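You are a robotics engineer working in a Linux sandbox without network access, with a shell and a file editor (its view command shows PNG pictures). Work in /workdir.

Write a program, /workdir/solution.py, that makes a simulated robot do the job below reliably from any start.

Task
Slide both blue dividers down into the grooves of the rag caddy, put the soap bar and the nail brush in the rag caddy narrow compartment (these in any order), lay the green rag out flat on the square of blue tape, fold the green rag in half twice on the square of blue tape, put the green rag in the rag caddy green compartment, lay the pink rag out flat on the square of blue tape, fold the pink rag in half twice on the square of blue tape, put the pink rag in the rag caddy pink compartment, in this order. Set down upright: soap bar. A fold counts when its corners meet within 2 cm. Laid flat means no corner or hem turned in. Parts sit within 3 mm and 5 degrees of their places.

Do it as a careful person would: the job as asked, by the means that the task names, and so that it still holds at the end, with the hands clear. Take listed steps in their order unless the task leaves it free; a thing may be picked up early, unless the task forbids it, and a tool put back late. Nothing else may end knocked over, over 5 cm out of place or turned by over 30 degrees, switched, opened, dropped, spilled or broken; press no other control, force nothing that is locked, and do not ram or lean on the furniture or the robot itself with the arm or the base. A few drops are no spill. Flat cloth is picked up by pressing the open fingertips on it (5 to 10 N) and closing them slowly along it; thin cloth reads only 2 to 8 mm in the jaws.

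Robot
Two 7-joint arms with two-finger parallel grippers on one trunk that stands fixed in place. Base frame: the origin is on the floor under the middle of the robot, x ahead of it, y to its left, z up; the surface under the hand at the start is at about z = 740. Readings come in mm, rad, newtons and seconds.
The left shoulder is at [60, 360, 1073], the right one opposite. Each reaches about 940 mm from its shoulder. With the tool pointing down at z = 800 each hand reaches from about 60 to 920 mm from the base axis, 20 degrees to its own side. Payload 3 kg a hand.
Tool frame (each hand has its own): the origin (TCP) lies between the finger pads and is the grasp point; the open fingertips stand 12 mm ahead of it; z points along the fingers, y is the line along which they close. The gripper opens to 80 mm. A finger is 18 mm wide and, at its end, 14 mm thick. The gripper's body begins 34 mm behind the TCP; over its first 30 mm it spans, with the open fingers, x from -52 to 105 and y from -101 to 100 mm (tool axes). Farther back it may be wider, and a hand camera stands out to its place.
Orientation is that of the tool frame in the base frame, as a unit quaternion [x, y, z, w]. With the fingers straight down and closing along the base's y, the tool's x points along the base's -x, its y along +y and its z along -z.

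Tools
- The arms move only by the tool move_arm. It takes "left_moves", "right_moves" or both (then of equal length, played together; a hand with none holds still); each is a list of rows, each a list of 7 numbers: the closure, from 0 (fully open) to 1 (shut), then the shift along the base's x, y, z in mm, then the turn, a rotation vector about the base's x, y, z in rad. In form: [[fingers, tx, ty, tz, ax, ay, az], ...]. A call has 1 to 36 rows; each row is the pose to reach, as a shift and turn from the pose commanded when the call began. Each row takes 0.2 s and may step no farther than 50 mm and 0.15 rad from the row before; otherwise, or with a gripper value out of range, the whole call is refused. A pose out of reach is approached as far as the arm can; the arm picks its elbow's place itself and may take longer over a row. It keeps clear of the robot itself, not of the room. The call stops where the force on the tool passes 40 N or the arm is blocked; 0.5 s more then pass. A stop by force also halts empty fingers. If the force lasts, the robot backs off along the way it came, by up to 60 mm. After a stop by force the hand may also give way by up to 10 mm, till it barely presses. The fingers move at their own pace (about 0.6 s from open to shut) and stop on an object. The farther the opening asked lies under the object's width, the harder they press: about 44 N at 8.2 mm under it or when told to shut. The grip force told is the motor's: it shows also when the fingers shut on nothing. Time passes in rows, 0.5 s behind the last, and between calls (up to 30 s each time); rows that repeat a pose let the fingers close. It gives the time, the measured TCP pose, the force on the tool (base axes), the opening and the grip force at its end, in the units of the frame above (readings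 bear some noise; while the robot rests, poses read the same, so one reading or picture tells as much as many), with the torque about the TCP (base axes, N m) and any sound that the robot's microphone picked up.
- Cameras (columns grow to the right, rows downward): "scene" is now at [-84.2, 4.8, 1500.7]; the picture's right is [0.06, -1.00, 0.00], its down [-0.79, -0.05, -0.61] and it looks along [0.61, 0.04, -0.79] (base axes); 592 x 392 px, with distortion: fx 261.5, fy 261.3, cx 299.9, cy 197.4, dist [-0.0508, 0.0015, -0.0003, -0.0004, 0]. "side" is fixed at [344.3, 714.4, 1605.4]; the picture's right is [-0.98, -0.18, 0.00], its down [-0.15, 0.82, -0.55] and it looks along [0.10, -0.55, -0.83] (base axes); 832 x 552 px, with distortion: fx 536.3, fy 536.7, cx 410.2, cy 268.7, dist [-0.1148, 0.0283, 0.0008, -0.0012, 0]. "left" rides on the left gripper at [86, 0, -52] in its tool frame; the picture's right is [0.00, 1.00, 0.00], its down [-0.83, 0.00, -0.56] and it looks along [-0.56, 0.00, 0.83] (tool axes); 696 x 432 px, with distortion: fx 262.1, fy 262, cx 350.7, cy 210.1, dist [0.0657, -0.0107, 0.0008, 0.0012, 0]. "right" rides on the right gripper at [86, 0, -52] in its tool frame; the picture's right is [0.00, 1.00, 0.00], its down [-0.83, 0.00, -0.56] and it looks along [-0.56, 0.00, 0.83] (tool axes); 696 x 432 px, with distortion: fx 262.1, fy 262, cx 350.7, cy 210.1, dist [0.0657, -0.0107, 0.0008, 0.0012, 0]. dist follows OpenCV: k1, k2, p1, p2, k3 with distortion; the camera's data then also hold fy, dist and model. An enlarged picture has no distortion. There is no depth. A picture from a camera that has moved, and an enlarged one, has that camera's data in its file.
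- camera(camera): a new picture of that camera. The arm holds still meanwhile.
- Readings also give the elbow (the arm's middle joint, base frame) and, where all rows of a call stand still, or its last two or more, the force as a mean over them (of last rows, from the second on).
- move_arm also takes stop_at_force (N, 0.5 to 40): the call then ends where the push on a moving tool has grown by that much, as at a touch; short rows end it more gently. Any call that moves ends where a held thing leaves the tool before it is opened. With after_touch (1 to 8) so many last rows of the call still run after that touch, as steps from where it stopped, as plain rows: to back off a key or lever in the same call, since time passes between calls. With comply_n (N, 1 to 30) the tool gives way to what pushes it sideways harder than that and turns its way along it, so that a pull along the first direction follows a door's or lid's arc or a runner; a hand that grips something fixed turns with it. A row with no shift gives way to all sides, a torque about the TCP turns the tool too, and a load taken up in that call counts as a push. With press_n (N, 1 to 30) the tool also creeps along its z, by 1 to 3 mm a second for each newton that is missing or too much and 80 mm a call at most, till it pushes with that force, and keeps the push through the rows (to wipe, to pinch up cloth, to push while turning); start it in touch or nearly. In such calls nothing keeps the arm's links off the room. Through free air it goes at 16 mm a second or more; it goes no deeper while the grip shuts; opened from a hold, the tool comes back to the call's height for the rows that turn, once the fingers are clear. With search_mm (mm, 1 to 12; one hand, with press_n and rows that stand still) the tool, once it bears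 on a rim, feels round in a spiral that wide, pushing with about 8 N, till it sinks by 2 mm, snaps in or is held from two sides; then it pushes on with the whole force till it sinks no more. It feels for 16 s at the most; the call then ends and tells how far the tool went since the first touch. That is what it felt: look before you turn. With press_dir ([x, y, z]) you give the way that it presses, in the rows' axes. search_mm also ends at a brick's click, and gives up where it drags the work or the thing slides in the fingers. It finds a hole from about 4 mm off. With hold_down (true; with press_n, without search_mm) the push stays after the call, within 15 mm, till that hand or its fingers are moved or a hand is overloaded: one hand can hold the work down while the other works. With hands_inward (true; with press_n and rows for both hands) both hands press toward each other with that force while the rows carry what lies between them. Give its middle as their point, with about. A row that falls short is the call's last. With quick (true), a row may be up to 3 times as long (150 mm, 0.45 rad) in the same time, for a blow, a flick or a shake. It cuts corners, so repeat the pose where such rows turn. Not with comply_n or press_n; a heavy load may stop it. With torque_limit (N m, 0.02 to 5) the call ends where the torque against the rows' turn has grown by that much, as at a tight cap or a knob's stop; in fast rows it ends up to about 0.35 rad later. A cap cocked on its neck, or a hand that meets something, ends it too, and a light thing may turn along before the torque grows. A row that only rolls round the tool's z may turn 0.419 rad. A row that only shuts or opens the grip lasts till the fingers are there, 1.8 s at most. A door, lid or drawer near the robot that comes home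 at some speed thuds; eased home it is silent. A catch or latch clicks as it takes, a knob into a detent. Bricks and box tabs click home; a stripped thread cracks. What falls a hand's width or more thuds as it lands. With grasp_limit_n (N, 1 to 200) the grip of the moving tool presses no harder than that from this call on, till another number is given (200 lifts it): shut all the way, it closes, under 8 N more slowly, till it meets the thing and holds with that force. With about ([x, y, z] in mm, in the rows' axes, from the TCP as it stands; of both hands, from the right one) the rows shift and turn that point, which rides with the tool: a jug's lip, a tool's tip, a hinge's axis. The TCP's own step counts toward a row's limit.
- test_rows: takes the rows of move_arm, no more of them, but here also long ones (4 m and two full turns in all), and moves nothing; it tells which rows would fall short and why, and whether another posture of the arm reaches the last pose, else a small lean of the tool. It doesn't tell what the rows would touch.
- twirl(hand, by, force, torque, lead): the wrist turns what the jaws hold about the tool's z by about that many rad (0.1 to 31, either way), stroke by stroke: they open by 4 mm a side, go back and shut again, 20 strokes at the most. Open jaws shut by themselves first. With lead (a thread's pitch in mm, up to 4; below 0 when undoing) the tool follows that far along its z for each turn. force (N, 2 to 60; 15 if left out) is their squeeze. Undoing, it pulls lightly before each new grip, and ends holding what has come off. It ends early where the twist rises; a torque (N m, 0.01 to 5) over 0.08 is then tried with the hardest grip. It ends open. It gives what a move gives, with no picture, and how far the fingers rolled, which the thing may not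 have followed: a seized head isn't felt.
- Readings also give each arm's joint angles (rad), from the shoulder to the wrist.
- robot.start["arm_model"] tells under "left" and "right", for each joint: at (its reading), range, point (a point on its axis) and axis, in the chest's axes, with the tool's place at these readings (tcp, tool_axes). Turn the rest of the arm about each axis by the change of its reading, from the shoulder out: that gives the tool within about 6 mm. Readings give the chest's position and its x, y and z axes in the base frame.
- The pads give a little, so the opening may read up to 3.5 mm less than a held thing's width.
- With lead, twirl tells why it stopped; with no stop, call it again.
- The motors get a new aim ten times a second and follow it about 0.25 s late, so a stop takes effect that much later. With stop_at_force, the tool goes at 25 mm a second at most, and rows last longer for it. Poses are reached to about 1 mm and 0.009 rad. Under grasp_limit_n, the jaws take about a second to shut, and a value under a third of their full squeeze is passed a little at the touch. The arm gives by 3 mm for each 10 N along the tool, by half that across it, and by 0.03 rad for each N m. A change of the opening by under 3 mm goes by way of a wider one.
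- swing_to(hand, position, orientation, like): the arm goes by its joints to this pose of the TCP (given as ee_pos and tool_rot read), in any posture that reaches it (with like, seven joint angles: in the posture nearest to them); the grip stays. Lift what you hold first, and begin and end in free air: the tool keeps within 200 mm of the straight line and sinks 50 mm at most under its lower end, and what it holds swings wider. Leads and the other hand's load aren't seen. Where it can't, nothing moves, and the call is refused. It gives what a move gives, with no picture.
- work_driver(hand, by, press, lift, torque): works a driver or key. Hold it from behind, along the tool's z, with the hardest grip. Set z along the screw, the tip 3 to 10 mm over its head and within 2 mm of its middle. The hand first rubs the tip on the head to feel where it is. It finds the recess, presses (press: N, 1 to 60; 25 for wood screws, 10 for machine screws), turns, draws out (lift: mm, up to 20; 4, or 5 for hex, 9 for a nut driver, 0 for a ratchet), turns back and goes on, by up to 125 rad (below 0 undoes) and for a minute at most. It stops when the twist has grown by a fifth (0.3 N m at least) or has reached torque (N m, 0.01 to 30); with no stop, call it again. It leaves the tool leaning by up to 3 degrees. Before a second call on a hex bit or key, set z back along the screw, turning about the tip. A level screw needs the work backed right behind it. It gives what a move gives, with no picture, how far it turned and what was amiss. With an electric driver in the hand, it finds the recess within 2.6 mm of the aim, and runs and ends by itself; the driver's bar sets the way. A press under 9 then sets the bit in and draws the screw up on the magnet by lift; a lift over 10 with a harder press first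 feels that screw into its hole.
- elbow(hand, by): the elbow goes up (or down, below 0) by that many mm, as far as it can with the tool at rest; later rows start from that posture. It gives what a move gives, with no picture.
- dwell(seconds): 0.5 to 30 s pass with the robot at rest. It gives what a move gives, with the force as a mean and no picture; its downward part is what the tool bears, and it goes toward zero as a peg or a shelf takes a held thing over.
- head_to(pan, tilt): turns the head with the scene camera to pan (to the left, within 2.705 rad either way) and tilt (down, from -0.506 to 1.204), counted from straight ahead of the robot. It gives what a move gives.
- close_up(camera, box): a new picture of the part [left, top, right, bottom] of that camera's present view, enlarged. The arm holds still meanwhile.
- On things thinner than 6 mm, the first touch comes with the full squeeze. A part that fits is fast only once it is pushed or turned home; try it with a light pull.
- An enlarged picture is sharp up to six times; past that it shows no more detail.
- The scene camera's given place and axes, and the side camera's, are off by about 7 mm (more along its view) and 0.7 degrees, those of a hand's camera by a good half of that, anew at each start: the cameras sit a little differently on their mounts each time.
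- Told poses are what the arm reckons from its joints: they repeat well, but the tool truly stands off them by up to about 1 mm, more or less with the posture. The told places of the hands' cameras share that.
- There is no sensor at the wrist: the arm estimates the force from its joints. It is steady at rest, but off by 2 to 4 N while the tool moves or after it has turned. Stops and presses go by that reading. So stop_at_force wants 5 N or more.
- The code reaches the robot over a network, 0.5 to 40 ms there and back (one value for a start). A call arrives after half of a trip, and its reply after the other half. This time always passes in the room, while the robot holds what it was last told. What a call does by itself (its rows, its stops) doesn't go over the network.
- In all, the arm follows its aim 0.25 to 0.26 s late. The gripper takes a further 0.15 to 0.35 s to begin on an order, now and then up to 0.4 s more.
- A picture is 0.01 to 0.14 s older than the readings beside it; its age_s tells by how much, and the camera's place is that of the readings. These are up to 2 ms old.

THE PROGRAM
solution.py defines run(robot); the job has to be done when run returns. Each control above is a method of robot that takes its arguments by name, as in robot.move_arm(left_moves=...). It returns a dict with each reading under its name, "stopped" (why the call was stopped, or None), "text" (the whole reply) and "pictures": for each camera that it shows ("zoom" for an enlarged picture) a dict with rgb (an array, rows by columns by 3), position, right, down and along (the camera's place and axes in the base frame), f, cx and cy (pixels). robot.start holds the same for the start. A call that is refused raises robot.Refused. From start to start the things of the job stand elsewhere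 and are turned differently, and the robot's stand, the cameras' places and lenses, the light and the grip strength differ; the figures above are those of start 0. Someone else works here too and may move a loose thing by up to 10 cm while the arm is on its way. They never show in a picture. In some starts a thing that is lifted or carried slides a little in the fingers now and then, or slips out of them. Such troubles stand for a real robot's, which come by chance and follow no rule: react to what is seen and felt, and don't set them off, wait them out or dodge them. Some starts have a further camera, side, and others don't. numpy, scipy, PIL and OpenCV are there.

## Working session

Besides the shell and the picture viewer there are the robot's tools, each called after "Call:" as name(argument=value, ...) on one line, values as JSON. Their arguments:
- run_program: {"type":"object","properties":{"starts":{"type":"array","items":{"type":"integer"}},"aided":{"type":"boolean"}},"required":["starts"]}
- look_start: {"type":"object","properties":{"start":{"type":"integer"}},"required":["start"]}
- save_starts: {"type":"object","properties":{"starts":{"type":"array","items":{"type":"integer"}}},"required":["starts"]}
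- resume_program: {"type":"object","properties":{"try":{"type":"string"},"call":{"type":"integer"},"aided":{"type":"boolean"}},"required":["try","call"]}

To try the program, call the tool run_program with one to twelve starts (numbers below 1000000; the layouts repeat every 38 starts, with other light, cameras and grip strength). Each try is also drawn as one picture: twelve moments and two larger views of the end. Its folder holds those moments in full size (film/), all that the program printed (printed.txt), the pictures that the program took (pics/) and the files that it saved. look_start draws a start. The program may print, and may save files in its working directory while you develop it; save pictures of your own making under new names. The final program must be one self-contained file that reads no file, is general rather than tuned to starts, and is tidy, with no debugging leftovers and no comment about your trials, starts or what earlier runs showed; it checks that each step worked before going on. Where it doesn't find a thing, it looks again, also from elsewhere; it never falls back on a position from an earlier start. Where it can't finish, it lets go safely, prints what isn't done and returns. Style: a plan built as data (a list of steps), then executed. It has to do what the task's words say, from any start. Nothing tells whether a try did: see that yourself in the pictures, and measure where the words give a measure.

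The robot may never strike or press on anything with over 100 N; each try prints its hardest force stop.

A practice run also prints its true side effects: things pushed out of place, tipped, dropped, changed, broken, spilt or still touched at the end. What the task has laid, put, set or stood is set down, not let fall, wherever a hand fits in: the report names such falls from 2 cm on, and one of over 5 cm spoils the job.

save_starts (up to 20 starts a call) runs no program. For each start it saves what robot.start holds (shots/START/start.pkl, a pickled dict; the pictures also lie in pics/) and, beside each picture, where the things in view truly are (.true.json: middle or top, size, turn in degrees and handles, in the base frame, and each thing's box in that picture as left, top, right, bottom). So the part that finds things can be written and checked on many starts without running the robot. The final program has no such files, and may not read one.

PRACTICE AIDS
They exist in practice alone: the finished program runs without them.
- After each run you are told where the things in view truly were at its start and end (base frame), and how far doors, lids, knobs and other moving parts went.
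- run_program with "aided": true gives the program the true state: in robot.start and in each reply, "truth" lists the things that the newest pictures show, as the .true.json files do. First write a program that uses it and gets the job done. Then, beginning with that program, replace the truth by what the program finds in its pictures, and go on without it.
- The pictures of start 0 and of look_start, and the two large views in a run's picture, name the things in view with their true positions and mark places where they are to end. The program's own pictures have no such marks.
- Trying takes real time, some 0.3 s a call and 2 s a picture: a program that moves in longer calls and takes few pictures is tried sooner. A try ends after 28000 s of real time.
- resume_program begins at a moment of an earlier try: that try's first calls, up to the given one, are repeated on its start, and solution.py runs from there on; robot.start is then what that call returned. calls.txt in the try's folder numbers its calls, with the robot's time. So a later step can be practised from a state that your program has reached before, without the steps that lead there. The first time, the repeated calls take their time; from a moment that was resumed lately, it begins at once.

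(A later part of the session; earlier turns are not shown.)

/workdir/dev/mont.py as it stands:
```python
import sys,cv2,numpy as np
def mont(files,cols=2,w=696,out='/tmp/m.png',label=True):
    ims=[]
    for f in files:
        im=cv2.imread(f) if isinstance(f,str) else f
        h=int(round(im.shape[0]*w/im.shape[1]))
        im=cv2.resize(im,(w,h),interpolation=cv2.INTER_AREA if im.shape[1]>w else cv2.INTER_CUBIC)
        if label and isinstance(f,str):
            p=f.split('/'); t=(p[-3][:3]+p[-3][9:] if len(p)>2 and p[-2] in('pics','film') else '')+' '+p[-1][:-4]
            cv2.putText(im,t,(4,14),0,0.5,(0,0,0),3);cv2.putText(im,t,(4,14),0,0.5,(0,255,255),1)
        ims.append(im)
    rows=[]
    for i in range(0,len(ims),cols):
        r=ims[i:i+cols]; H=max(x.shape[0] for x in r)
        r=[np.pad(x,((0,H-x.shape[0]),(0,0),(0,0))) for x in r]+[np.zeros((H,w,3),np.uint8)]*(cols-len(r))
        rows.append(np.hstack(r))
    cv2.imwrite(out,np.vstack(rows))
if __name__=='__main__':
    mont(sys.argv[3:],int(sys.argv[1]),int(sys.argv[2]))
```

```bash
cd /workdir/runs/013_start50; cut -c1-230 log.txt; cd pics; python3 /workdir/dev/mont.py 5 384 $(ls *.png | grep -v ^000 | grep -v scene)
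```

```text
[0s c2 r3]       TRUE green [[361, 85, 744], [618, 57, 741], [603, -205, 744], [346, -171, 741]] sides [259, 262, 259, 256] open 0.96 top 748.0
[99s c3 r7] down | l p[488.5  52.9 754.1] y-92.9 F[2.7 0.  5.3] w27.8 g0.1 e[ 238  202 1297] | r p[ 475.7 -170.   753.8] y87.3 F[-1.   3.9  6.1] w27.8 g0.0 e[ 239 -242 1319]
[109s c7 r25] pinched | l p[488.2  52.9 754.3] y-92.9 F[2.8 0.1 4.8] w2.9 g6.1 e[ 238  202 1297] | r p[ 475.5 -170.   753.9] y87.4 F[-1.3  3.4  5.8] w2.6 g14.8 e[ 239 -241 1320]
[114s c9 r38] laid | l p[435.7  72.3 766.7] y-90.2 F[1.9 2.  0.8] w2.6 g6.3 e[ 166  156 1306] | r p[ 434.8 -151.7  766.4] y89.8 F[1.  3.9 1.5] w2.6 g14.6 e[ 197 -189 1315]
[114s c11 r39]       TRUE green [[554, 96, 741], [558, 85, 744], [557, -179, 746], [553, -169, 741]] sides [12, 264, 12, 265] open 0.49 top 766.0
[120s c17 r47]       TRUE green [[554, 96, 741], [558, 85, 744], [557, -179, 745], [553, -169, 741]] sides [12, 264, 11, 265] open 0.5 top 756.0
[120s c17 r47] FOLD1 miss 11.704699910719626 10.770329614269007
[128s c19 r52] down | r p[533.8 -41.  756.9] y179.7 F[-2.5  3.7  8.1] w47.7 g0.0 e[ 238 -138 1232] | l p[446.2 -41.7 756.6] y-0.0 F[5.3 4.3 5.5] w47.7 g0.2 e[ 216  168 1286]
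[131s c20 r62] pinched | r p[533.9 -40.4 756.8] y179.5 F[-1.9  4.1  7.6] w7.7 g23.7 e[ 238 -138 1232] | l p[446.7 -42.5 757. ] y-0.2 F[2.9 0.2 5.8] w3.2 g29.1 e[ 216  168 1286]
[135s c22 r71] pinched | r p[533.5 -40.  758. ] y179.4 F[-1.5  5.   0.7] w8.6 g21.3 e[ 238 -139 1234] | l p[446.6 -42.5 757. ] y-0.2 F[1.8 0.  6.4] w3.2 g29.1 e[ 216  168 1286]
[143s c25 r88] pinched | r p[534.1 -40.3 758.5] y179.5 F[-2.7  5.3  2.3] w8.6 g15.3 e[ 238 -139 1233] | l p[446.6 -42.5 757. ] y-0.2 F[2.5 0.5 6.3] w3.2 g28.7 e[ 216  168 1286]
[146s c27 r96] pinched | r p[533.8 -39.8 758.1] y179.5 F[-1.6  4.1  2.8] w7.0 g15.7 e[ 238 -139 1233] | l p[446.6 -42.5 757. ] y-0.2 F[2.1 0.5 5.5] w3.2 g29.0 e[ 216  168 1286]
[147s c32 r102]       TRUE green [[554, 82, 741], [559, 66, 744], [546, -165, 746], [539, -162, 741]] sides [17, 231, 9, 244] open 0.44 top 760.0
[150s c33 r109] top | l p[ 445.2 -188.6  892.2] y-0.2 F[ 0.7  3.  -1.2] w2.6 g29.1 e[ 194  175 1306] | r p[ 533.4 -191.7  890.8] y180.3 F[-1.6  5.1 -0.5] w20.2 g0.1 e[ 202 -226 1334]
[150s c35 r110]       TRUE green [[436, -147, 741], [505, -187, 741], [479, -220, 741], [429, -175, 741]] sides [80, 42, 67, 29] open 0.15 top 894.0
[152s c36 r119] laid | l p[445.6   8.1 763.8] y-0.2 F[ 1.7  0.2 -1.5] w2.6 g28.5 e[ 208  178 1299] | r p[533.4   8.7 764.3] y180.5 F[-1.4  3.8  0.5] w20.2 g0.0 e[ 238 -131 1223]
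[152s c40 r122]       TRUE green [[418, -136, 741], [512, -120, 741], [481, -139, 749], [405, -142, 751]] sides [95, 37, 76, 17] open 0.31 top 775.0
[161s c47 r134]       TRUE green [[418, -136, 741], [512, -120, 741], [482, -140, 749], [404, -142, 751]] sides [95, 37, 78, 18] open 0.31 top 772.0
[161s c47 r134] FOLD2 miss 110.67068265805538
[165s c48 r139] down | l p[490.1   9.2 755.6] y0.5 F[ 2.1  0.6 -0.7] w43.5 g0.1 e[ 201  148 1277]
[167s c49 r143] pinched | l p[490.1   9.2 755.7] y0.5 F[ 1.7  0.6 -0.2] w1.9 g29.4 e[ 201  148 1277]
[167s c51 r144]       TRUE green [[419, -137, 741], [516, -115, 741], [498, -122, 750], [409, -141, 753]] sides [99, 21, 91, 16] open 0.3 top 773.0
[169s c53 r151]       TRUE green [[476, 53, 741], [565, 167, 795], [549, 153, 786], [478, 54, 742]] sides [154, 23, 130, 2] open 0.15 top 923.0
[172s c54 r160] in | l p[459.3 307.8 768.1] y16.7 F[ 4.3  2.7 -0.3] w1.9 g29.6 e[ 227  265 1336]
[172s c55 r161]       TRUE green [[408, 120, 741], [560, 229, 747], [544, 206, 756], [485, 129, 753]] sides [187, 29, 97, 78] open 0.35 top 797.0
[176s c59 r168]       TRUE green [[408, 120, 741], [561, 229, 747], [546, 206, 757], [486, 130, 753]] sides [188, 29, 97, 80] open 0.35 top 796.0
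[176s c59 r168] IN miss 187.95212156291294
```

View /tmp/m.png

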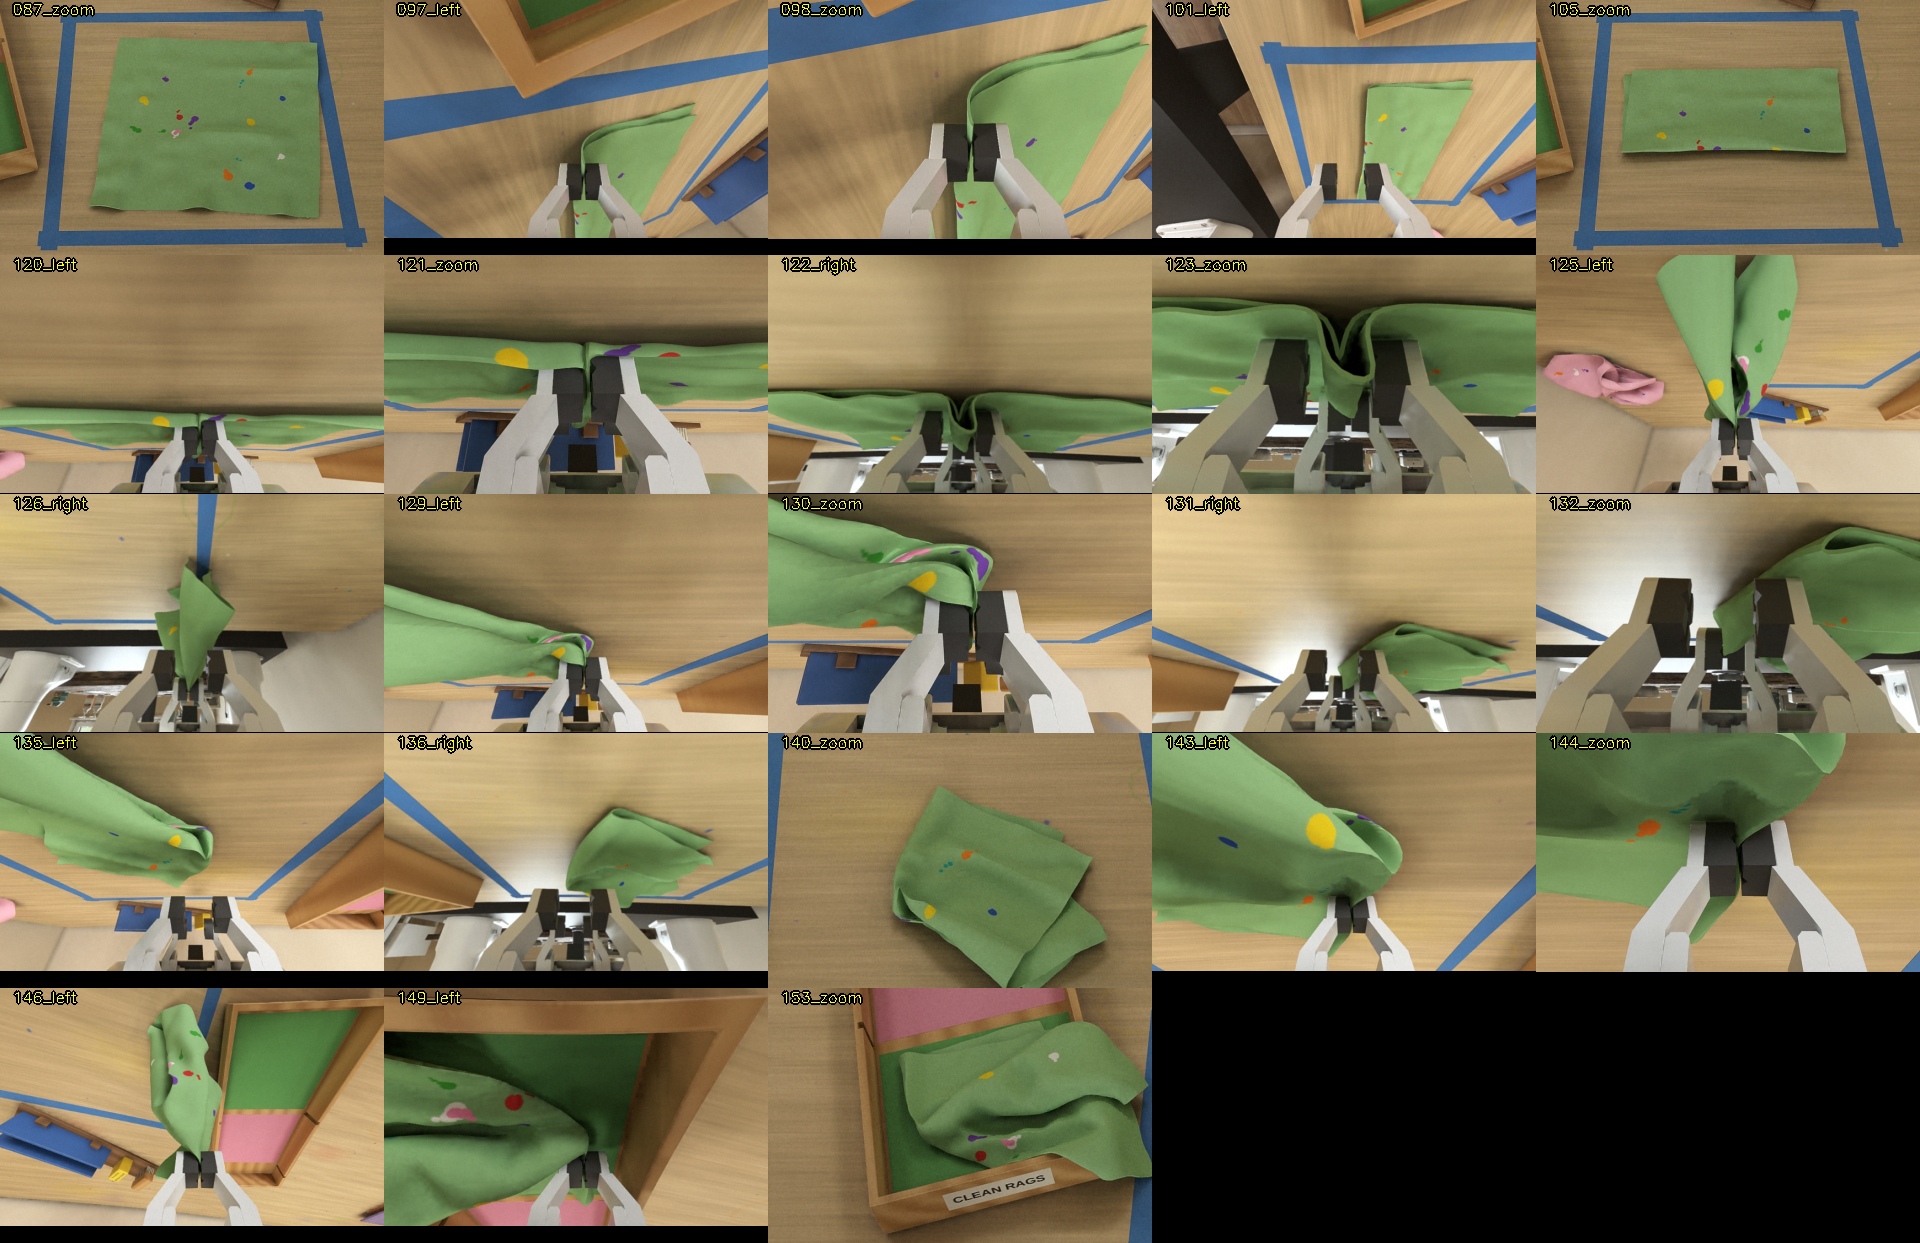

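```bash
cd /workdir; ls dev runs; wc -l dev/*.py
```

```text
dev:
build.py
col.py
dbg.py
e1.py
e10.py
e11.py
e12.py
e2.py
e3.py
e4.py
e5.py
e6.py
e7.py
e8.py
e9.py
elib.py
ik.py
lib0.py
mont.py
off.py
offv.py
p1_base.py
p2_rig.py
p3_fit.py
p4_cal.py

runs:
002_start0
003_start12
003_start13
003_start6
003_start7
004_start12
004_start13
004_start6
004_start7
005_start1
005_start12
005_start13
005_start7
006_start1
006_start12
006_start13
006_start50
006_start6
006_start7
007_start15
007_start3
008_start50
009_start50
010_start50
011_start50
012_start50
013_start50
    8 dev/build.py
   41 dev/col.py
   42 dev/dbg.py
   27 dev/e1.py
   32 dev/e10.py
   24 dev/e11.py
   69 dev/e12.py
   26 dev/e2.py
   29 dev/e3.py
  112 dev/e4.py
   67 dev/e5.py
   77 dev/e6.py
   45 dev/e7.py
   43 dev/e8.py
   17 dev/e9.py
   81 dev/elib.py
   44 dev/ik.py
  117 dev/lib0.py
   19 dev/mont.py
   11 dev/off.py
   18 dev/offv.py
  195 dev/p1_base.py
  130 dev/p2_rig.py
  103 dev/p3_fit.py
   27 dev/p4_cal.py
 1404 total
```

```bash
cd /workdir/dev; cat p1_base.py p2_rig.py
```

```text
import math

import cv2
import numpy as np
from scipy import ndimage, optimize
from scipy.spatial.transform import Rotation

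# Lengths are in mm, angles in rad, places in the base frame.
HANDS = ("left", "right")
SIGN = {"left": 1.0, "right": -1.0}
SHOULDER = {"left": np.array([60.0, 360.0]), "right": np.array([60.0, -360.0])}
REACH = (250.0, 785.0)
TIP = 12.0
DOWN = np.diag([-1.0, 1.0, -1.0])


class Trouble(Exception):
    """A step cannot be finished."""


def vec(*values):
    return np.array(values, float)


def at(xy, z):
    return vec(xy[0], xy[1], z)


def norm(v):
    return float(np.linalg.norm(v))


def unit(v):
    return np.asarray(v, float) / max(norm(v), 1e-9)


def heading(angle):
    return vec(math.cos(angle), math.sin(angle))


def bearing(v):
    return math.atan2(v[1], v[0])


def left_of(v):
    return vec(-v[1], v[0])


def wrap(angle, period=2 * math.pi):
    return (angle + period / 2) % period - period / 2


def turn(rotvec):
    return Rotation.from_rotvec(rotvec).as_matrix()


def rotvec_of(matrix):
    return Rotation.from_matrix(matrix).as_rotvec()


def to_world(pose, points):
    """Points of a thing's own frame in the base frame; its pose is (x, y, yaw)."""
    points = np.array(points, float)
    c, s = math.cos(pose[2]), math.sin(pose[2])
    points[..., :2] = points[..., :2] @ np.array([[c, s], [-s, c]]) + pose[:2]
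    return points


def to_own(pose, points):
    points = np.array(points, float)
    c, s = math.cos(pose[2]), math.sin(pose[2])
    points[..., :2] = (points[..., :2] - pose[:2]) @ np.array([[c, -s], [s, c]])
    return points


def rectangle(half_x, half_y, centre=(0.0, 0.0)):
    return np.array([[-1, -1], [1, -1], [1, 1], [-1, 1]]) * vec(half_x, half_y) + centre


# ---------------------------------------------------------------- pictures


class View:
    """A picture with its camera's geometry, corrected by fix (a turn and a shift in the camera's axes)."""

    def __init__(self, picture, camera, fix, wood=None):
        self.camera = camera
        self.rgb = np.asarray(picture["rgb"], np.float32)
        self.size = vec(self.rgb.shape[1], self.rgb.shape[0])
        self.told_place = np.array(picture["position"], float)
        u, _, vt = np.linalg.svd(np.array([picture["right"], picture["down"], picture["along"]], float))
        self.told_axes = u @ vt
        self.focal = vec(picture["f"], picture.get("fy") or picture["f"])
        self.centre = vec(picture["cx"], picture["cy"])
        self.dist = np.zeros(5) if picture.get("dist") is None else np.array(picture["dist"], float)
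        self.wood = wood
        self.correct(fix)

    def correct(self, fix):
        self.axes = turn(fix[:3]) @ self.told_axes
        self.place = self.told_place + fix[3:] @ self.told_axes

    def project(self, points):
        local = (np.asarray(points, float) - self.place) @ self.axes.T
        depth = np.maximum(local[..., 2], 1.0)
        x, y = local[..., 0] / depth, local[..., 1] / depth
        k1, k2, p1, p2, k3 = self.dist
        r2 = np.minimum(x * x + y * y, 3.5)
        gain = 1 + r2 * (k1 + r2 * (k2 + r2 * k3))
        u = x * gain + 2 * p1 * x * y + p2 * (r2 + 2 * x * x)
        v = y * gain + 2 * p2 * x * y + p1 * (r2 + 2 * y * y)
        return np.stack([u, v], -1) * self.focal + self.centre

    def rays(self, pixels):
        pixels = np.asarray(pixels, float)
        flat = ((pixels - self.centre) / self.focal).reshape(-1, 1, 2)
        criteria = (cv2.TERM_CRITERIA_COUNT, 20, 0)
        flat = cv2.undistortPointsIter(flat, np.eye(3), self.dist, None, None, criteria).reshape(-1, 2)
        return (np.c_[flat, np.ones(len(flat))] @ self.axes).reshape(*pixels.shape[:-1], 3)

    def on_level(self, pixels, z):
        rays = self.rays(pixels)
        return self.place + rays * ((z - self.place[2]) / rays[..., 2])[..., None]

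    def inside(self, pixels, margin=1.0):
        return np.all((pixels >= margin) & (pixels <= self.size - 1 - margin), axis=-1)

    def sample(self, pixels):
        maps = np.asarray(pixels, np.float32)
        return cv2.remap(self.rgb, maps[..., 0], maps[..., 1], cv2.INTER_LINEAR, borderMode=cv2.BORDER_REPLICATE)

    def tint(self, rgb):
        """Red and blue against green, on a log scale on which the table's wood is at zero."""
        log = np.log(rgb + 4.0)
        return np.stack([log[..., 0] - log[..., 1], log[..., 2] - log[..., 1]], -1) - self.wood


def has_colour(tint, name):
    red, blue = tint[..., 0], tint[..., 1]
    if name == "green":
        return (red < -0.2) & (blue < 0.02 - 0.35 * (red + 0.2)) & (blue > -0.6)
    if name == "pink":
        return (red > 0.02) & (blue > 0.19) & (blue < 0.62)
    if name == "blue":
        return (red < -0.28) & (blue > 0.42)
    if name == "yellow":
        return (blue < -0.42) & (red < 0.16) & (red > -0.2)
    raise ValueError(name)


class TopView:
    """A picture redrawn as a map of the level z; rows run along x and columns along y."""

    def __init__(self, view, low, high, z, step):
        self.low, self.step = np.array(low, float), step
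        xs, ys = np.arange(low[0], high[0], step), np.arange(low[1], high[1], step)
        self.grid = np.stack(np.meshgrid(xs, ys, indexing="ij"), -1)
        pixels = view.project(np.dstack([self.grid, np.full(self.grid.shape[:2], z)]))
        self.seen = view.inside(pixels)
        self.rgb = view.sample(pixels)
        self.tint = view.tint(cv2.GaussianBlur(self.rgb, (0, 0), 0.8))

    def mask(self, colour):
        return has_colour(self.tint, colour) & self.seen

    def world(self, cells):
        return self.low + np.asarray(cells, float) * self.step

    def cells(self, points):
        return (np.asarray(points, float)[..., :2] - self.low) / self.step

    def lookup(self, layer, points):
        cells = np.rint(self.cells(points)).astype(int)
        valid = np.all((cells >= 0) & (cells < layer.shape[:2]), axis=-1)
        cells = np.clip(cells, 0, np.array(layer.shape[:2]) - 1)
        return layer[cells[..., 0], cells[..., 1]] * valid

    def filled(self, polygon):
        layer = np.zeros(self.seen.shape, np.uint8)
        cv2.fillPoly(layer, [np.rint(self.cells(polygon)[:, ::-1]).astype(np.int32)], 1)
        return layer > 0


def wood_tint(view, table_z):
    """The commonest tint on the table top, which takes out a camera's colour cast."""
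    view.wood = np.zeros(2)
    top = TopView(view, (280, -450), (900, 600), table_z, 4.0)
    tints = top.tint[top.seen]
    tints = tints[(tints[:, 0] > 0.0) & (tints[:, 0] < 0.4) & (tints[:, 1] < -0.12) & (tints[:, 1] > -0.55)]
    if len(tints) < 200:
        return vec(0.17, -0.31)
    wood = np.median(tints, axis=0)
    for radius in (0.1, 0.07, 0.05, 0.04):
        wood = np.median(tints[np.linalg.norm(tints - wood, axis=1) < radius], axis=0)
    return wood


# ---------------------------------------------------------------- the robot


class Aim:
    """A waypoint of one hand; what is left out stays as it is. pace is the longest step of a row."""

    def __init__(self, place=None, yaw=None, pitch=None, roll=None, gap=None, pace=48.0, rows=1):
        place = [None] * 3 if place is None else list(place)
        self.values = place + [yaw, pitch, roll, gap]
        self.pace, self.rows = pace, rows

    def after(self, before):
        return np.array([b if v is None else v for v, b in zip(self.values, before)], float)


def attitude(state):
    """Fingers down and closing across the heading yaw; pitch leans the tips toward the hand's camera."""
    return turn([0, 0, state[3]]) @ turn([state[5], 0, 0]) @ turn([0, state[4], 0]) @ DOWN


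class Rig:
    """The arms and cameras, in absolute poses: place, yaw, pitch, roll and the gap between the fingers."""

    def __init__(self, robot):
        self.robot = robot
        self.reading = robot.start
        self.table = 740.0
        self.yaw = {hand: 0.0 for hand in HANDS}
        self.gap = {hand: self.width(hand) for hand in HANDS}
        self.gap = {h: 0.0 if robot.start[h + "_grip_force"] > 3 else g for h, g in self.gap.items()}  #D
        self.fix = {camera: np.zeros(6) for camera in HANDS + ("scene",)}
        self.wood = {}
        self.wide = {}
        for camera in self.fix:
            if camera not in robot.start["pictures"]: continue  #D
            self.wide[camera] = View(robot.start["pictures"][camera], camera, self.fix[camera])
            self.wood[camera] = self.wide[camera].wood = wood_tint(self.wide[camera], self.table)

    def place(self, hand):
        return np.array(self.reading[hand + "_ee_pos"], float)

    def axes(self, hand):
        return Rotation.from_quat(self.reading[hand + "_tool_rot"]).as_matrix()

    def force(self, hand):
        return np.array(self.reading[hand + "_contact_force"], float)

    def width(self, hand):
        return float(self.reading[hand + "_width"])

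    def state(self, hand):
        yaw, roll, pitch = Rotation.from_matrix(self.axes(hand) @ DOWN).as_euler("ZXY")
        self.yaw[hand] += wrap(yaw - self.yaw[hand])
        return np.r_[self.place(hand), self.yaw[hand], pitch, roll, self.gap[hand]]

    def call(self, control, **arguments):
        reply = getattr(self.robot, control)(**arguments)
        if "left_ee_pos" in reply:
            self.reading = reply
        dbg_reply(self, control, reply)  #D
        return reply

    def move(self, paths, rest=0, **options):
        """Takes each hand in paths through its list of aims, in step. Returns why it stopped, or None."""
        tracks = {hand: [self.state(hand)] for hand in paths}
        for index in range(max(len(path) for path in paths.values())):
            aims = {hand: path[index] if index < len(path) else Aim() for hand, path in paths.items()}
            ends = {hand: aim.after(tracks[hand][-1]) for hand, aim in aims.items()}
            count = 1
            for hand, aim in aims.items():
                change = ends[hand] - tracks[hand][-1]
                count = max(count, aim.rows, math.ceil(norm(change[:3]) / aim.pace), math.ceil(
                    (norm(change[3:5]) + abs(change[5])) / 0.14))
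            for hand in paths:
                tracks[hand] += list(np.linspace(tracks[hand][-1], ends[hand], count + 1)[1:])
        for track in tracks.values():
            track += [track[-1]] * rest
        for first in range(0, len(next(iter(tracks.values()))) - 1, 36):
            rows = {}
            for hand, track in tracks.items():
                origin, part = track[first], track[first + 1:first + 37]
                rows[hand + "_moves"] = [
                    [float(np.clip(1 - s[6] / 80, 0, 1)), *(s[:3] - origin[:3]).tolist(),
                     *rotvec_of(attitude(s) @ attitude(origin).T).tolist()] for s in part]
                self.yaw[hand], self.gap[hand] = part[-1][3], part[-1][6]
            stopped = self.call("move_arm", **rows, **options)["stopped"]
            if stopped:
                return stopped
        return None

    def go(self, hand, *aims, **options):
        return self.move({hand: list(aims)}, **options)

    def look(self, camera):
        picture = self.call("camera", camera=camera)["pictures"][camera]
        self.wide[camera] = View(picture, camera, self.fix[camera], self.wood[camera])
        return self.wide[camera]

    def zoom(self, camera, points):
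        """A close-up that takes in the points. A hand's camera must have had a look from its present pose."""
        wide = self.wide[camera]
        wide.correct(self.fix[camera])
        pixels = wide.project(points).reshape(-1, 2)
        low, high = pixels.min(axis=0), pixels.max(axis=0)
        half = wide.size / 2 * np.clip(np.max((high - low + 4) / wide.size), 1 / 6, 1)
        middle = np.clip((low + high) / 2, half, wide.size - half)
        box = [int(v) for v in np.r_[np.floor(middle - half), np.floor(middle + half)]]
        picture = self.call("close_up", camera=camera, box=box)["pictures"]["zoom"]
        return View(picture, camera, self.fix[camera], self.wood[camera])


def reach_of(hand, xy):
    return norm(np.asarray(xy)[:2] - SHOULDER[hand])


def reaches(hand, xy, margin=0.0):
    return REACH[0] + margin <= reach_of(hand, xy) <= REACH[1] - margin


def wrist_strain(hand, xy, yaw):
    """How far the last joint stands from the middle of its range, which spans 2.86 rad either way."""
    return abs(yaw - bearing(np.asarray(xy)[:2] - SHOULDER[hand]) + SIGN[hand] * math.pi / 4)


def easy_yaw(hand, xy, yaw, period=math.pi):
    """Of the yaws that are the same but for the period, the one that suits the wrist best."""
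    best = bearing(np.asarray(xy)[:2] - SHOULDER[hand]) - SIGN[hand] * (0.4 if period < 4 else math.pi / 4)
    return best + wrap(yaw - best, period)
```

```bash
cd /workdir/dev; cat p3_fit.py p4_cal.py dbg.py elib.py
```

```text
# ---------------------------------------------------------------- fitting known shapes to pictures

TAPE_OUTER, TAPE_INNER = 175.0, 157.0


def find_edges(view, points, outward, span, accept):
    """Looks across an edge at each point for the step between two colours that accept approves of.

    outward is the direction across the edge. Returns the rows that were found, their pixels and normals."""
    pixels = view.project(points)
    across = view.project(points + outward) - pixels
    along = view.project(points + np.cross(outward, [0, 0, 1.0])) - pixels
    normal = np.stack([along[:, 1], -along[:, 0]], -1) / np.linalg.norm(along, axis=1, keepdims=True)
    scale = np.sum(normal * across, axis=1, keepdims=True)
    normal *= np.sign(scale)
    side = 3.0
    reach = np.maximum(np.abs(scale) * span, 1.0)
    offsets = np.arange(-np.ceil(reach.max() + side), np.ceil(reach.max() + side) + 0.1, 0.5)
    track = pixels[:, None] + offsets[None, :, None] * normal[:, None]
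    tangent = np.stack([-normal[:, 1], normal[:, 0]], -1)[:, None]
    profile = sum(view.sample(track + k * tangent) for k in (-1.5, -0.5, 0.5, 1.5)) / 4
    slope = np.linalg.norm(ndimage.gaussian_filter1d(np.sqrt(profile + 4), 1.6, axis=1, order=1), axis=2)
    shift = int(2 * side)
    tint = view.tint(profile)
    good = accept(np.roll(tint, shift, axis=1), np.roll(tint, -shift, axis=1))
    good &= (np.abs(offsets) <= reach) & view.inside(track, 4)
    good &= (slope >= np.roll(slope, 1, axis=1)) & (slope > np.roll(slope, -1, axis=1))
    best = np.argmax(slope * good, axis=1)
    rows = np.nonzero(good.any(axis=1) & ((points - view.place) @ view.axes[2] > 30))[0]
    before, peak, after = (slope[rows, best[rows] + k] for k in (-1, 0, 1))
    offset = offsets[best[rows]] + 0.25 * (before - after) / np.minimum(before - 2 * peak + after, -1e-6)
    return rows, pixels[rows] + offset[:, None] * normal[rows], normal[rows]


def is_wood(tint):
    return (tint[..., 0] > -0.15) & (tint[..., 0] < 0.4) & (tint[..., 1] < 0.17) & (tint[..., 1] > -0.45)


def step_from(colour):
    return lambda inner, outer: has_colour(inner, colour) & is_wood(outer)


def outline_marks(half_x, half_y, z, centre=(0.0, 0.0), trim=8.0, spacing=5.0, facing=1.0):
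    """Points along a level rectangle's sides, with the outward direction at each."""
    corners = rectangle(half_x, half_y, centre)
    points, normals = [], []
    for a, b in zip(corners, np.roll(corners, -1, axis=0)):
        for s in np.arange(trim, norm(b - a) - trim + 0.1, spacing):
            points.append(at(a + s * unit(b - a), z))
            normals.append(at(-facing * left_of(unit(b - a)), 0))
    return np.array(points), np.array(normals)


TAPE_MARKS = [(*outline_marks(TAPE_OUTER, TAPE_OUTER, 0.2, trim=28, spacing=7), step_from("blue")),
              (*outline_marks(TAPE_INNER, TAPE_INNER, 0.2, trim=10, spacing=7, facing=-1), step_from("blue"))]


def sight(view, marks, pose, table, span):
    """Where the view shows the marks of a thing that stands at about the pose."""
    found = []
    for points, normals, accept in marks:
        rows, pixels, across = find_edges(view, to_world(pose, points) + vec(0, 0, table),
                                          to_world(vec(0, 0, pose[2]), normals), span, accept)
        found.append((points[rows], pixels, across))
    return [np.concatenate(part) for part in zip(*found)]


def misses(view, sighting, pose, table):
    points, pixels, across = sighting
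    return np.sum((view.project(to_world(pose, points) + vec(0, 0, table)) - pixels) * across, axis=1)


def match_pose(top, layers, yaws):
    """The pose at which templates fit best. layers holds (map, function of own-frame points giving weights)."""
    half = int(260 / top.step)
    offsets = np.arange(-half, half + 1) * top.step
    grid = np.stack(np.meshgrid(offsets, offsets, indexing="ij"), -1)
    best = (-np.inf, None)
    for yaw in yaws:
        own = to_own(vec(0, 0, yaw), grid)
        score, full = 0.0, 0.0
        for layer, template in layers:
            weights = template(own).astype(np.float32)
            score = score + cv2.filter2D(layer.astype(np.float32), -1, weights, borderType=cv2.BORDER_CONSTANT)
            full += weights.clip(0).sum()
        cell = np.unravel_index(np.argmax(score), score.shape)
        if score[cell] / full > best[0]:
            best = (float(score[cell] / full), np.r_[top.world(cell), yaw])
    return best


def in_box(own, half_x, half_y, centre=(0.0, 0.0)):
    return (np.abs(own[..., 0] - centre[0]) <= half_x) & (np.abs(own[..., 1] - centre[1]) <= half_y)


def spot_square(view, table):
    top = TopView(view, (100, -600), (1000, 600), table, 4.0)
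    ring = lambda own: in_box(own, TAPE_OUTER, TAPE_OUTER) & ~in_box(own, TAPE_INNER, TAPE_INNER)
    blue = (top.tint[..., 0] < -0.18) & (top.tint[..., 1] > 0.38) & top.seen
    score, pose = match_pose(top, [(blue, ring)], np.radians(np.arange(-44, 46, 2)))
    return pose if score > 0.25 else None


def calibrate(rig, views, square):
    """Finds the square's pose together with how each camera truly sits on its mount."""
    cameras = sorted({view.camera for view in views})
    spread = np.concatenate([np.repeat([0.012, 7.0] if c == "scene" else [0.007, 4.0], 3) for c in cameras])
    guess = np.r_[square, np.concatenate([rig.fix[c] for c in cameras])]

    def apply(x):
        for view in views:
            view.correct(x[3:].reshape(-1, 6)[cameras.index(view.camera)])

    for span in (14.0, 4.0):
        apply(guess)
        sightings = [sight(view, TAPE_MARKS, guess[:3], rig.table, span) for view in views]

        def residuals(x):
            apply(x)
            parts = [misses(v, s, x[:3], rig.table) for v, s in zip(views, sightings)]
            return np.concatenate(parts + [x[3:] / spread])

        fit = optimize.least_squares(residuals, guess, loss="soft_l1", f_scale=0.7, x_scale=np.r_[1, 1, 0.005, spread / 4])
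        guess = fit.x
    log('calib', guess[:2], round(math.degrees(guess[2]), 2), 'n', [len(s[0]) for s in sightings], 'med', np.median(np.abs(fit.fun)).round(3), *[(c, np.degrees(f[:3]).round(2).tolist(), f[3:].round(1).tolist()) for c, f in zip(cameras, guess[3:].reshape(-1, 6))])  #D
    for camera, fix in zip(cameras, guess[3:].reshape(-1, 6)):
        rig.fix[camera] = fix
    return guess[:3]


import time, pickle
_log = open('log.txt', 'w')
_T0 = time.time()
_G = {'n': 0, 'truth': {}, 'clock': 0, 'calls': 0}
np.set_printoptions(precision=1, suppress=True, linewidth=200)
def log(*a):
    print(f"[{_G['clock']:.0f}s c{_G['calls']} r{time.time()-_T0:.0f}]", *a, file=_log, flush=True)
def dbg_reply(rig, control, reply):
    _G['calls'] += 1
    _G['clock'] = reply.get('clock', _G['clock'])
    if reply.get('stopped'): log('   STOP', control, reply['stopped'][:150])
    extra = [l for l in reply['text'].split('\n') if control == 'move_arm' and not l.startswith(('clock', 'left_', 'right_', 'chest', 'head', 'left joints', 'right joints', 'stopped', 'hardest', 'stops so'))]
    if extra: log('   TEXT', ' | '.join(extra)[:300])
    dbg_truth(reply)
def dbg_truth(reply):
    if reply.get('truth'):
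        _G['truth'].pop('dividers', None) if any(t['name'] == 'divider' for t in reply['truth']) else None
        for t in reply['truth']:
            if t['name'] == 'divider': _G['truth'].setdefault('dividers', []).append(t)
            else: _G['truth'][t['name']] = t
def say(rig, tag, *hands):
    log(tag, *[f"| {h[0]} p{rig.place(h)} y{math.degrees(rig.state(h)[3]):.1f} F{rig.force(h)} w{rig.width(h)} g{rig.reading[h+'_grip_force']} e{np.array(rig.reading[h+'_elbow']).astype(int)}" for h in hands or HANDS])
def true_rag(colour):
    t = _G['truth'].get(colour + ' rag')
    if not t: return None
    c = np.array(t['own_corners'])
    log('      TRUE', colour, c.astype(int).tolist(), 'sides', np.round(np.linalg.norm(c - np.roll(c, -1, 0), axis=1)).astype(int).tolist(), 'open', t['lies_open'], 'top', t['top_z'])
    return c
def dbg_top(top, tag, lines=(), dots=(), colour=None):
    im = np.ascontiguousarray(np.clip(top.rgb * top.seen[..., None], 0, 255).astype(np.uint8)[::-1, ::-1, ::-1])
    def px(P):
        c = top.cells(np.array(P)); return np.rint(np.stack([top.seen.shape[1] - 1 - c[..., 1], top.seen.shape[0] - 1 - c[..., 0]], -1)).astype(np.int32)
    for l in lines: cv2.polylines(im, [px(l)], True, (255, 255, 255), 1)
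    for d in dots: cv2.circle(im, tuple(px(d).tolist()), 4, (0, 0, 255), -1)
    t = _G['truth'].get(str(colour) + ' rag')
    for i, c in enumerate(t['own_corners'] if t else []):
        cv2.circle(im, tuple(px(c).tolist()), 3, (0, 0, 0), 1); cv2.putText(im, str(i), tuple((px(c) + 4).tolist()), 0, 0.45, (0, 0, 0))
    _G['n'] += 1
    cv2.putText(im, f"{_G['n']} {tag}", (4, im.shape[0] - 6), 0, 0.6, (0, 255, 255), 2)
    cv2.imwrite(f"d{_G['n']:02d}_{tag.split()[0]}.jpg", im)


RAG = 260.0
def park_aim(rig, hand):
    return Aim((560, SIGN[hand] * 300, rig.table + 390), yaw=0, pitch=0, roll=0)

def setup(rig):
    T = spot_square(rig.wide['scene'], rig.table)
    views = []
    for dx, dy, dz, yaw in ((-110, 150, 300, -0.3), (0, 170, 260, -1.57), (130, 170, 220, -2.6)):
        rig.move({h: [Aim((max(T[0] + dx, 340), T[1] + SIGN[h] * dy, rig.table + dz), yaw=SIGN[h] * yaw, gap=80)] for h in HANDS}, rest=1)
        views += [rig.look(h) for h in HANDS]
    rig.move({h: [park_aim(rig, h)] for h in HANDS})
    rig.look('scene')
    scene = rig.zoom('scene', to_world(T, np.c_[rectangle(200, 200), np.full(4, rig.table)]))
    T = calibrate(rig, views + [scene], T)
    return T

class Outline:
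    def __init__(self, top, mask):
        self.top, self.mask = top, mask
        contour = max(cv2.findContours(mask.astype(np.uint8), cv2.RETR_EXTERNAL, cv2.CHAIN_APPROX_NONE)[0], key=len)
        pts = top.world(ndimage.gaussian_filter1d(contour[:, 0, ::-1].astype(float), 1.0, axis=0, mode='wrap'))
        if cv2.contourArea(pts.astype(np.float32), True) < 0: pts = pts[::-1]
        closed = np.r_[pts, pts[:1]]
        s = np.r_[0, np.cumsum(np.linalg.norm(np.diff(closed, axis=0), axis=1))]
        t = np.arange(0, s[-1], 2.0)
        self.points = np.stack([np.interp(t, s, closed[:, k]) for k in (0, 1)], -1)
        self.body = top.grid[mask]
        self.area = mask.sum() * top.step ** 2
        self.centre = self.body.mean(axis=0)
    def inward(self, p, radius=40):
        near = self.body[np.linalg.norm(self.body - p, axis=1) < radius]
        return unit(near.mean(axis=0) - p)
    def walk(self, i, mm):
        return self.points[(i + int(round(mm / 2))) % len(self.points)]

def see_rag(rig, T, colour, low=(-240, -500), high=(330, 260)):
    low, high = T[:2] + low, T[:2] + high
    view = rig.zoom('scene', np.c_[rectangle(*(high - low) / 2, (high + low) / 2), np.full(4, rig.table)])
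    top = TopView(view, low, high, rig.table + 2, 1.25)
    mask = top.mask(colour)
    C = _G['truth']['rag caddy']
    mask &= ~top.filled(to_world(vec(*C['centre'][:2], math.radians(C['yaw'])), rectangle(100, 210)))
    mask = ndimage.binary_opening(mask, iterations=1)
    lab, n = ndimage.label(mask)
    mask = ndimage.binary_fill_holes(lab == 1 + np.argmax(np.bincount(lab.ravel())[1:]))
    true_rag(colour)
    return Outline(top, mask)

def pinch(rig, grips, gap=32, z=0.5):
    h0 = rig.table + TIP
    rig.move({h: [Aim(at(p, max(h0 + 90, min(rig.place(h)[2], h0 + 150))), yaw=y, pitch=0, gap=gap), Aim(at(p, h0 + 15))] for h, (p, y) in grips.items()})
    rig.move({h: [Aim(at(p, h0 + z), yaw=y, pace=8)] for h, (p, y) in grips.items()})
    say(rig, 'down', *grips)
    rig.move({h: [Aim(gap=0)] for h in grips})
    say(rig, 'pinched', *grips)

def release(rig, hands, gap=32):
    rig.move({h: [Aim(gap=gap)] for h in hands})
    rig.move({h: [Aim((None, None, rig.table + 70), pace=30), park_aim(rig, h)] for h in hands})


def other(h): return 'left' if h == 'right' else 'right'
def facing(h): return -SIGN[h] * math.pi / 2

def rig_resume(robot):
    rig = Rig(robot)
    for c in ('left', 'right', 'scene'):
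        rig.wood.setdefault(c, vec(0.17, -0.31))
    return rig

def peek(rig, colour, centre, half=180, z=None):
    rig.look('scene')
    rig.zoom('scene', np.c_[rectangle(half, half, centre[:2]), np.full(4, z or rig.table)])
    return true_rag(colour)

def fingers(rig, *hands):
    for h in hands:
        rig.look(h)
        rig.zoom(h, rig.place(h) + np.array([[a, b, c] for a in (-35, 35) for b in (-35, 35) for c in (-15, 15)]))
```

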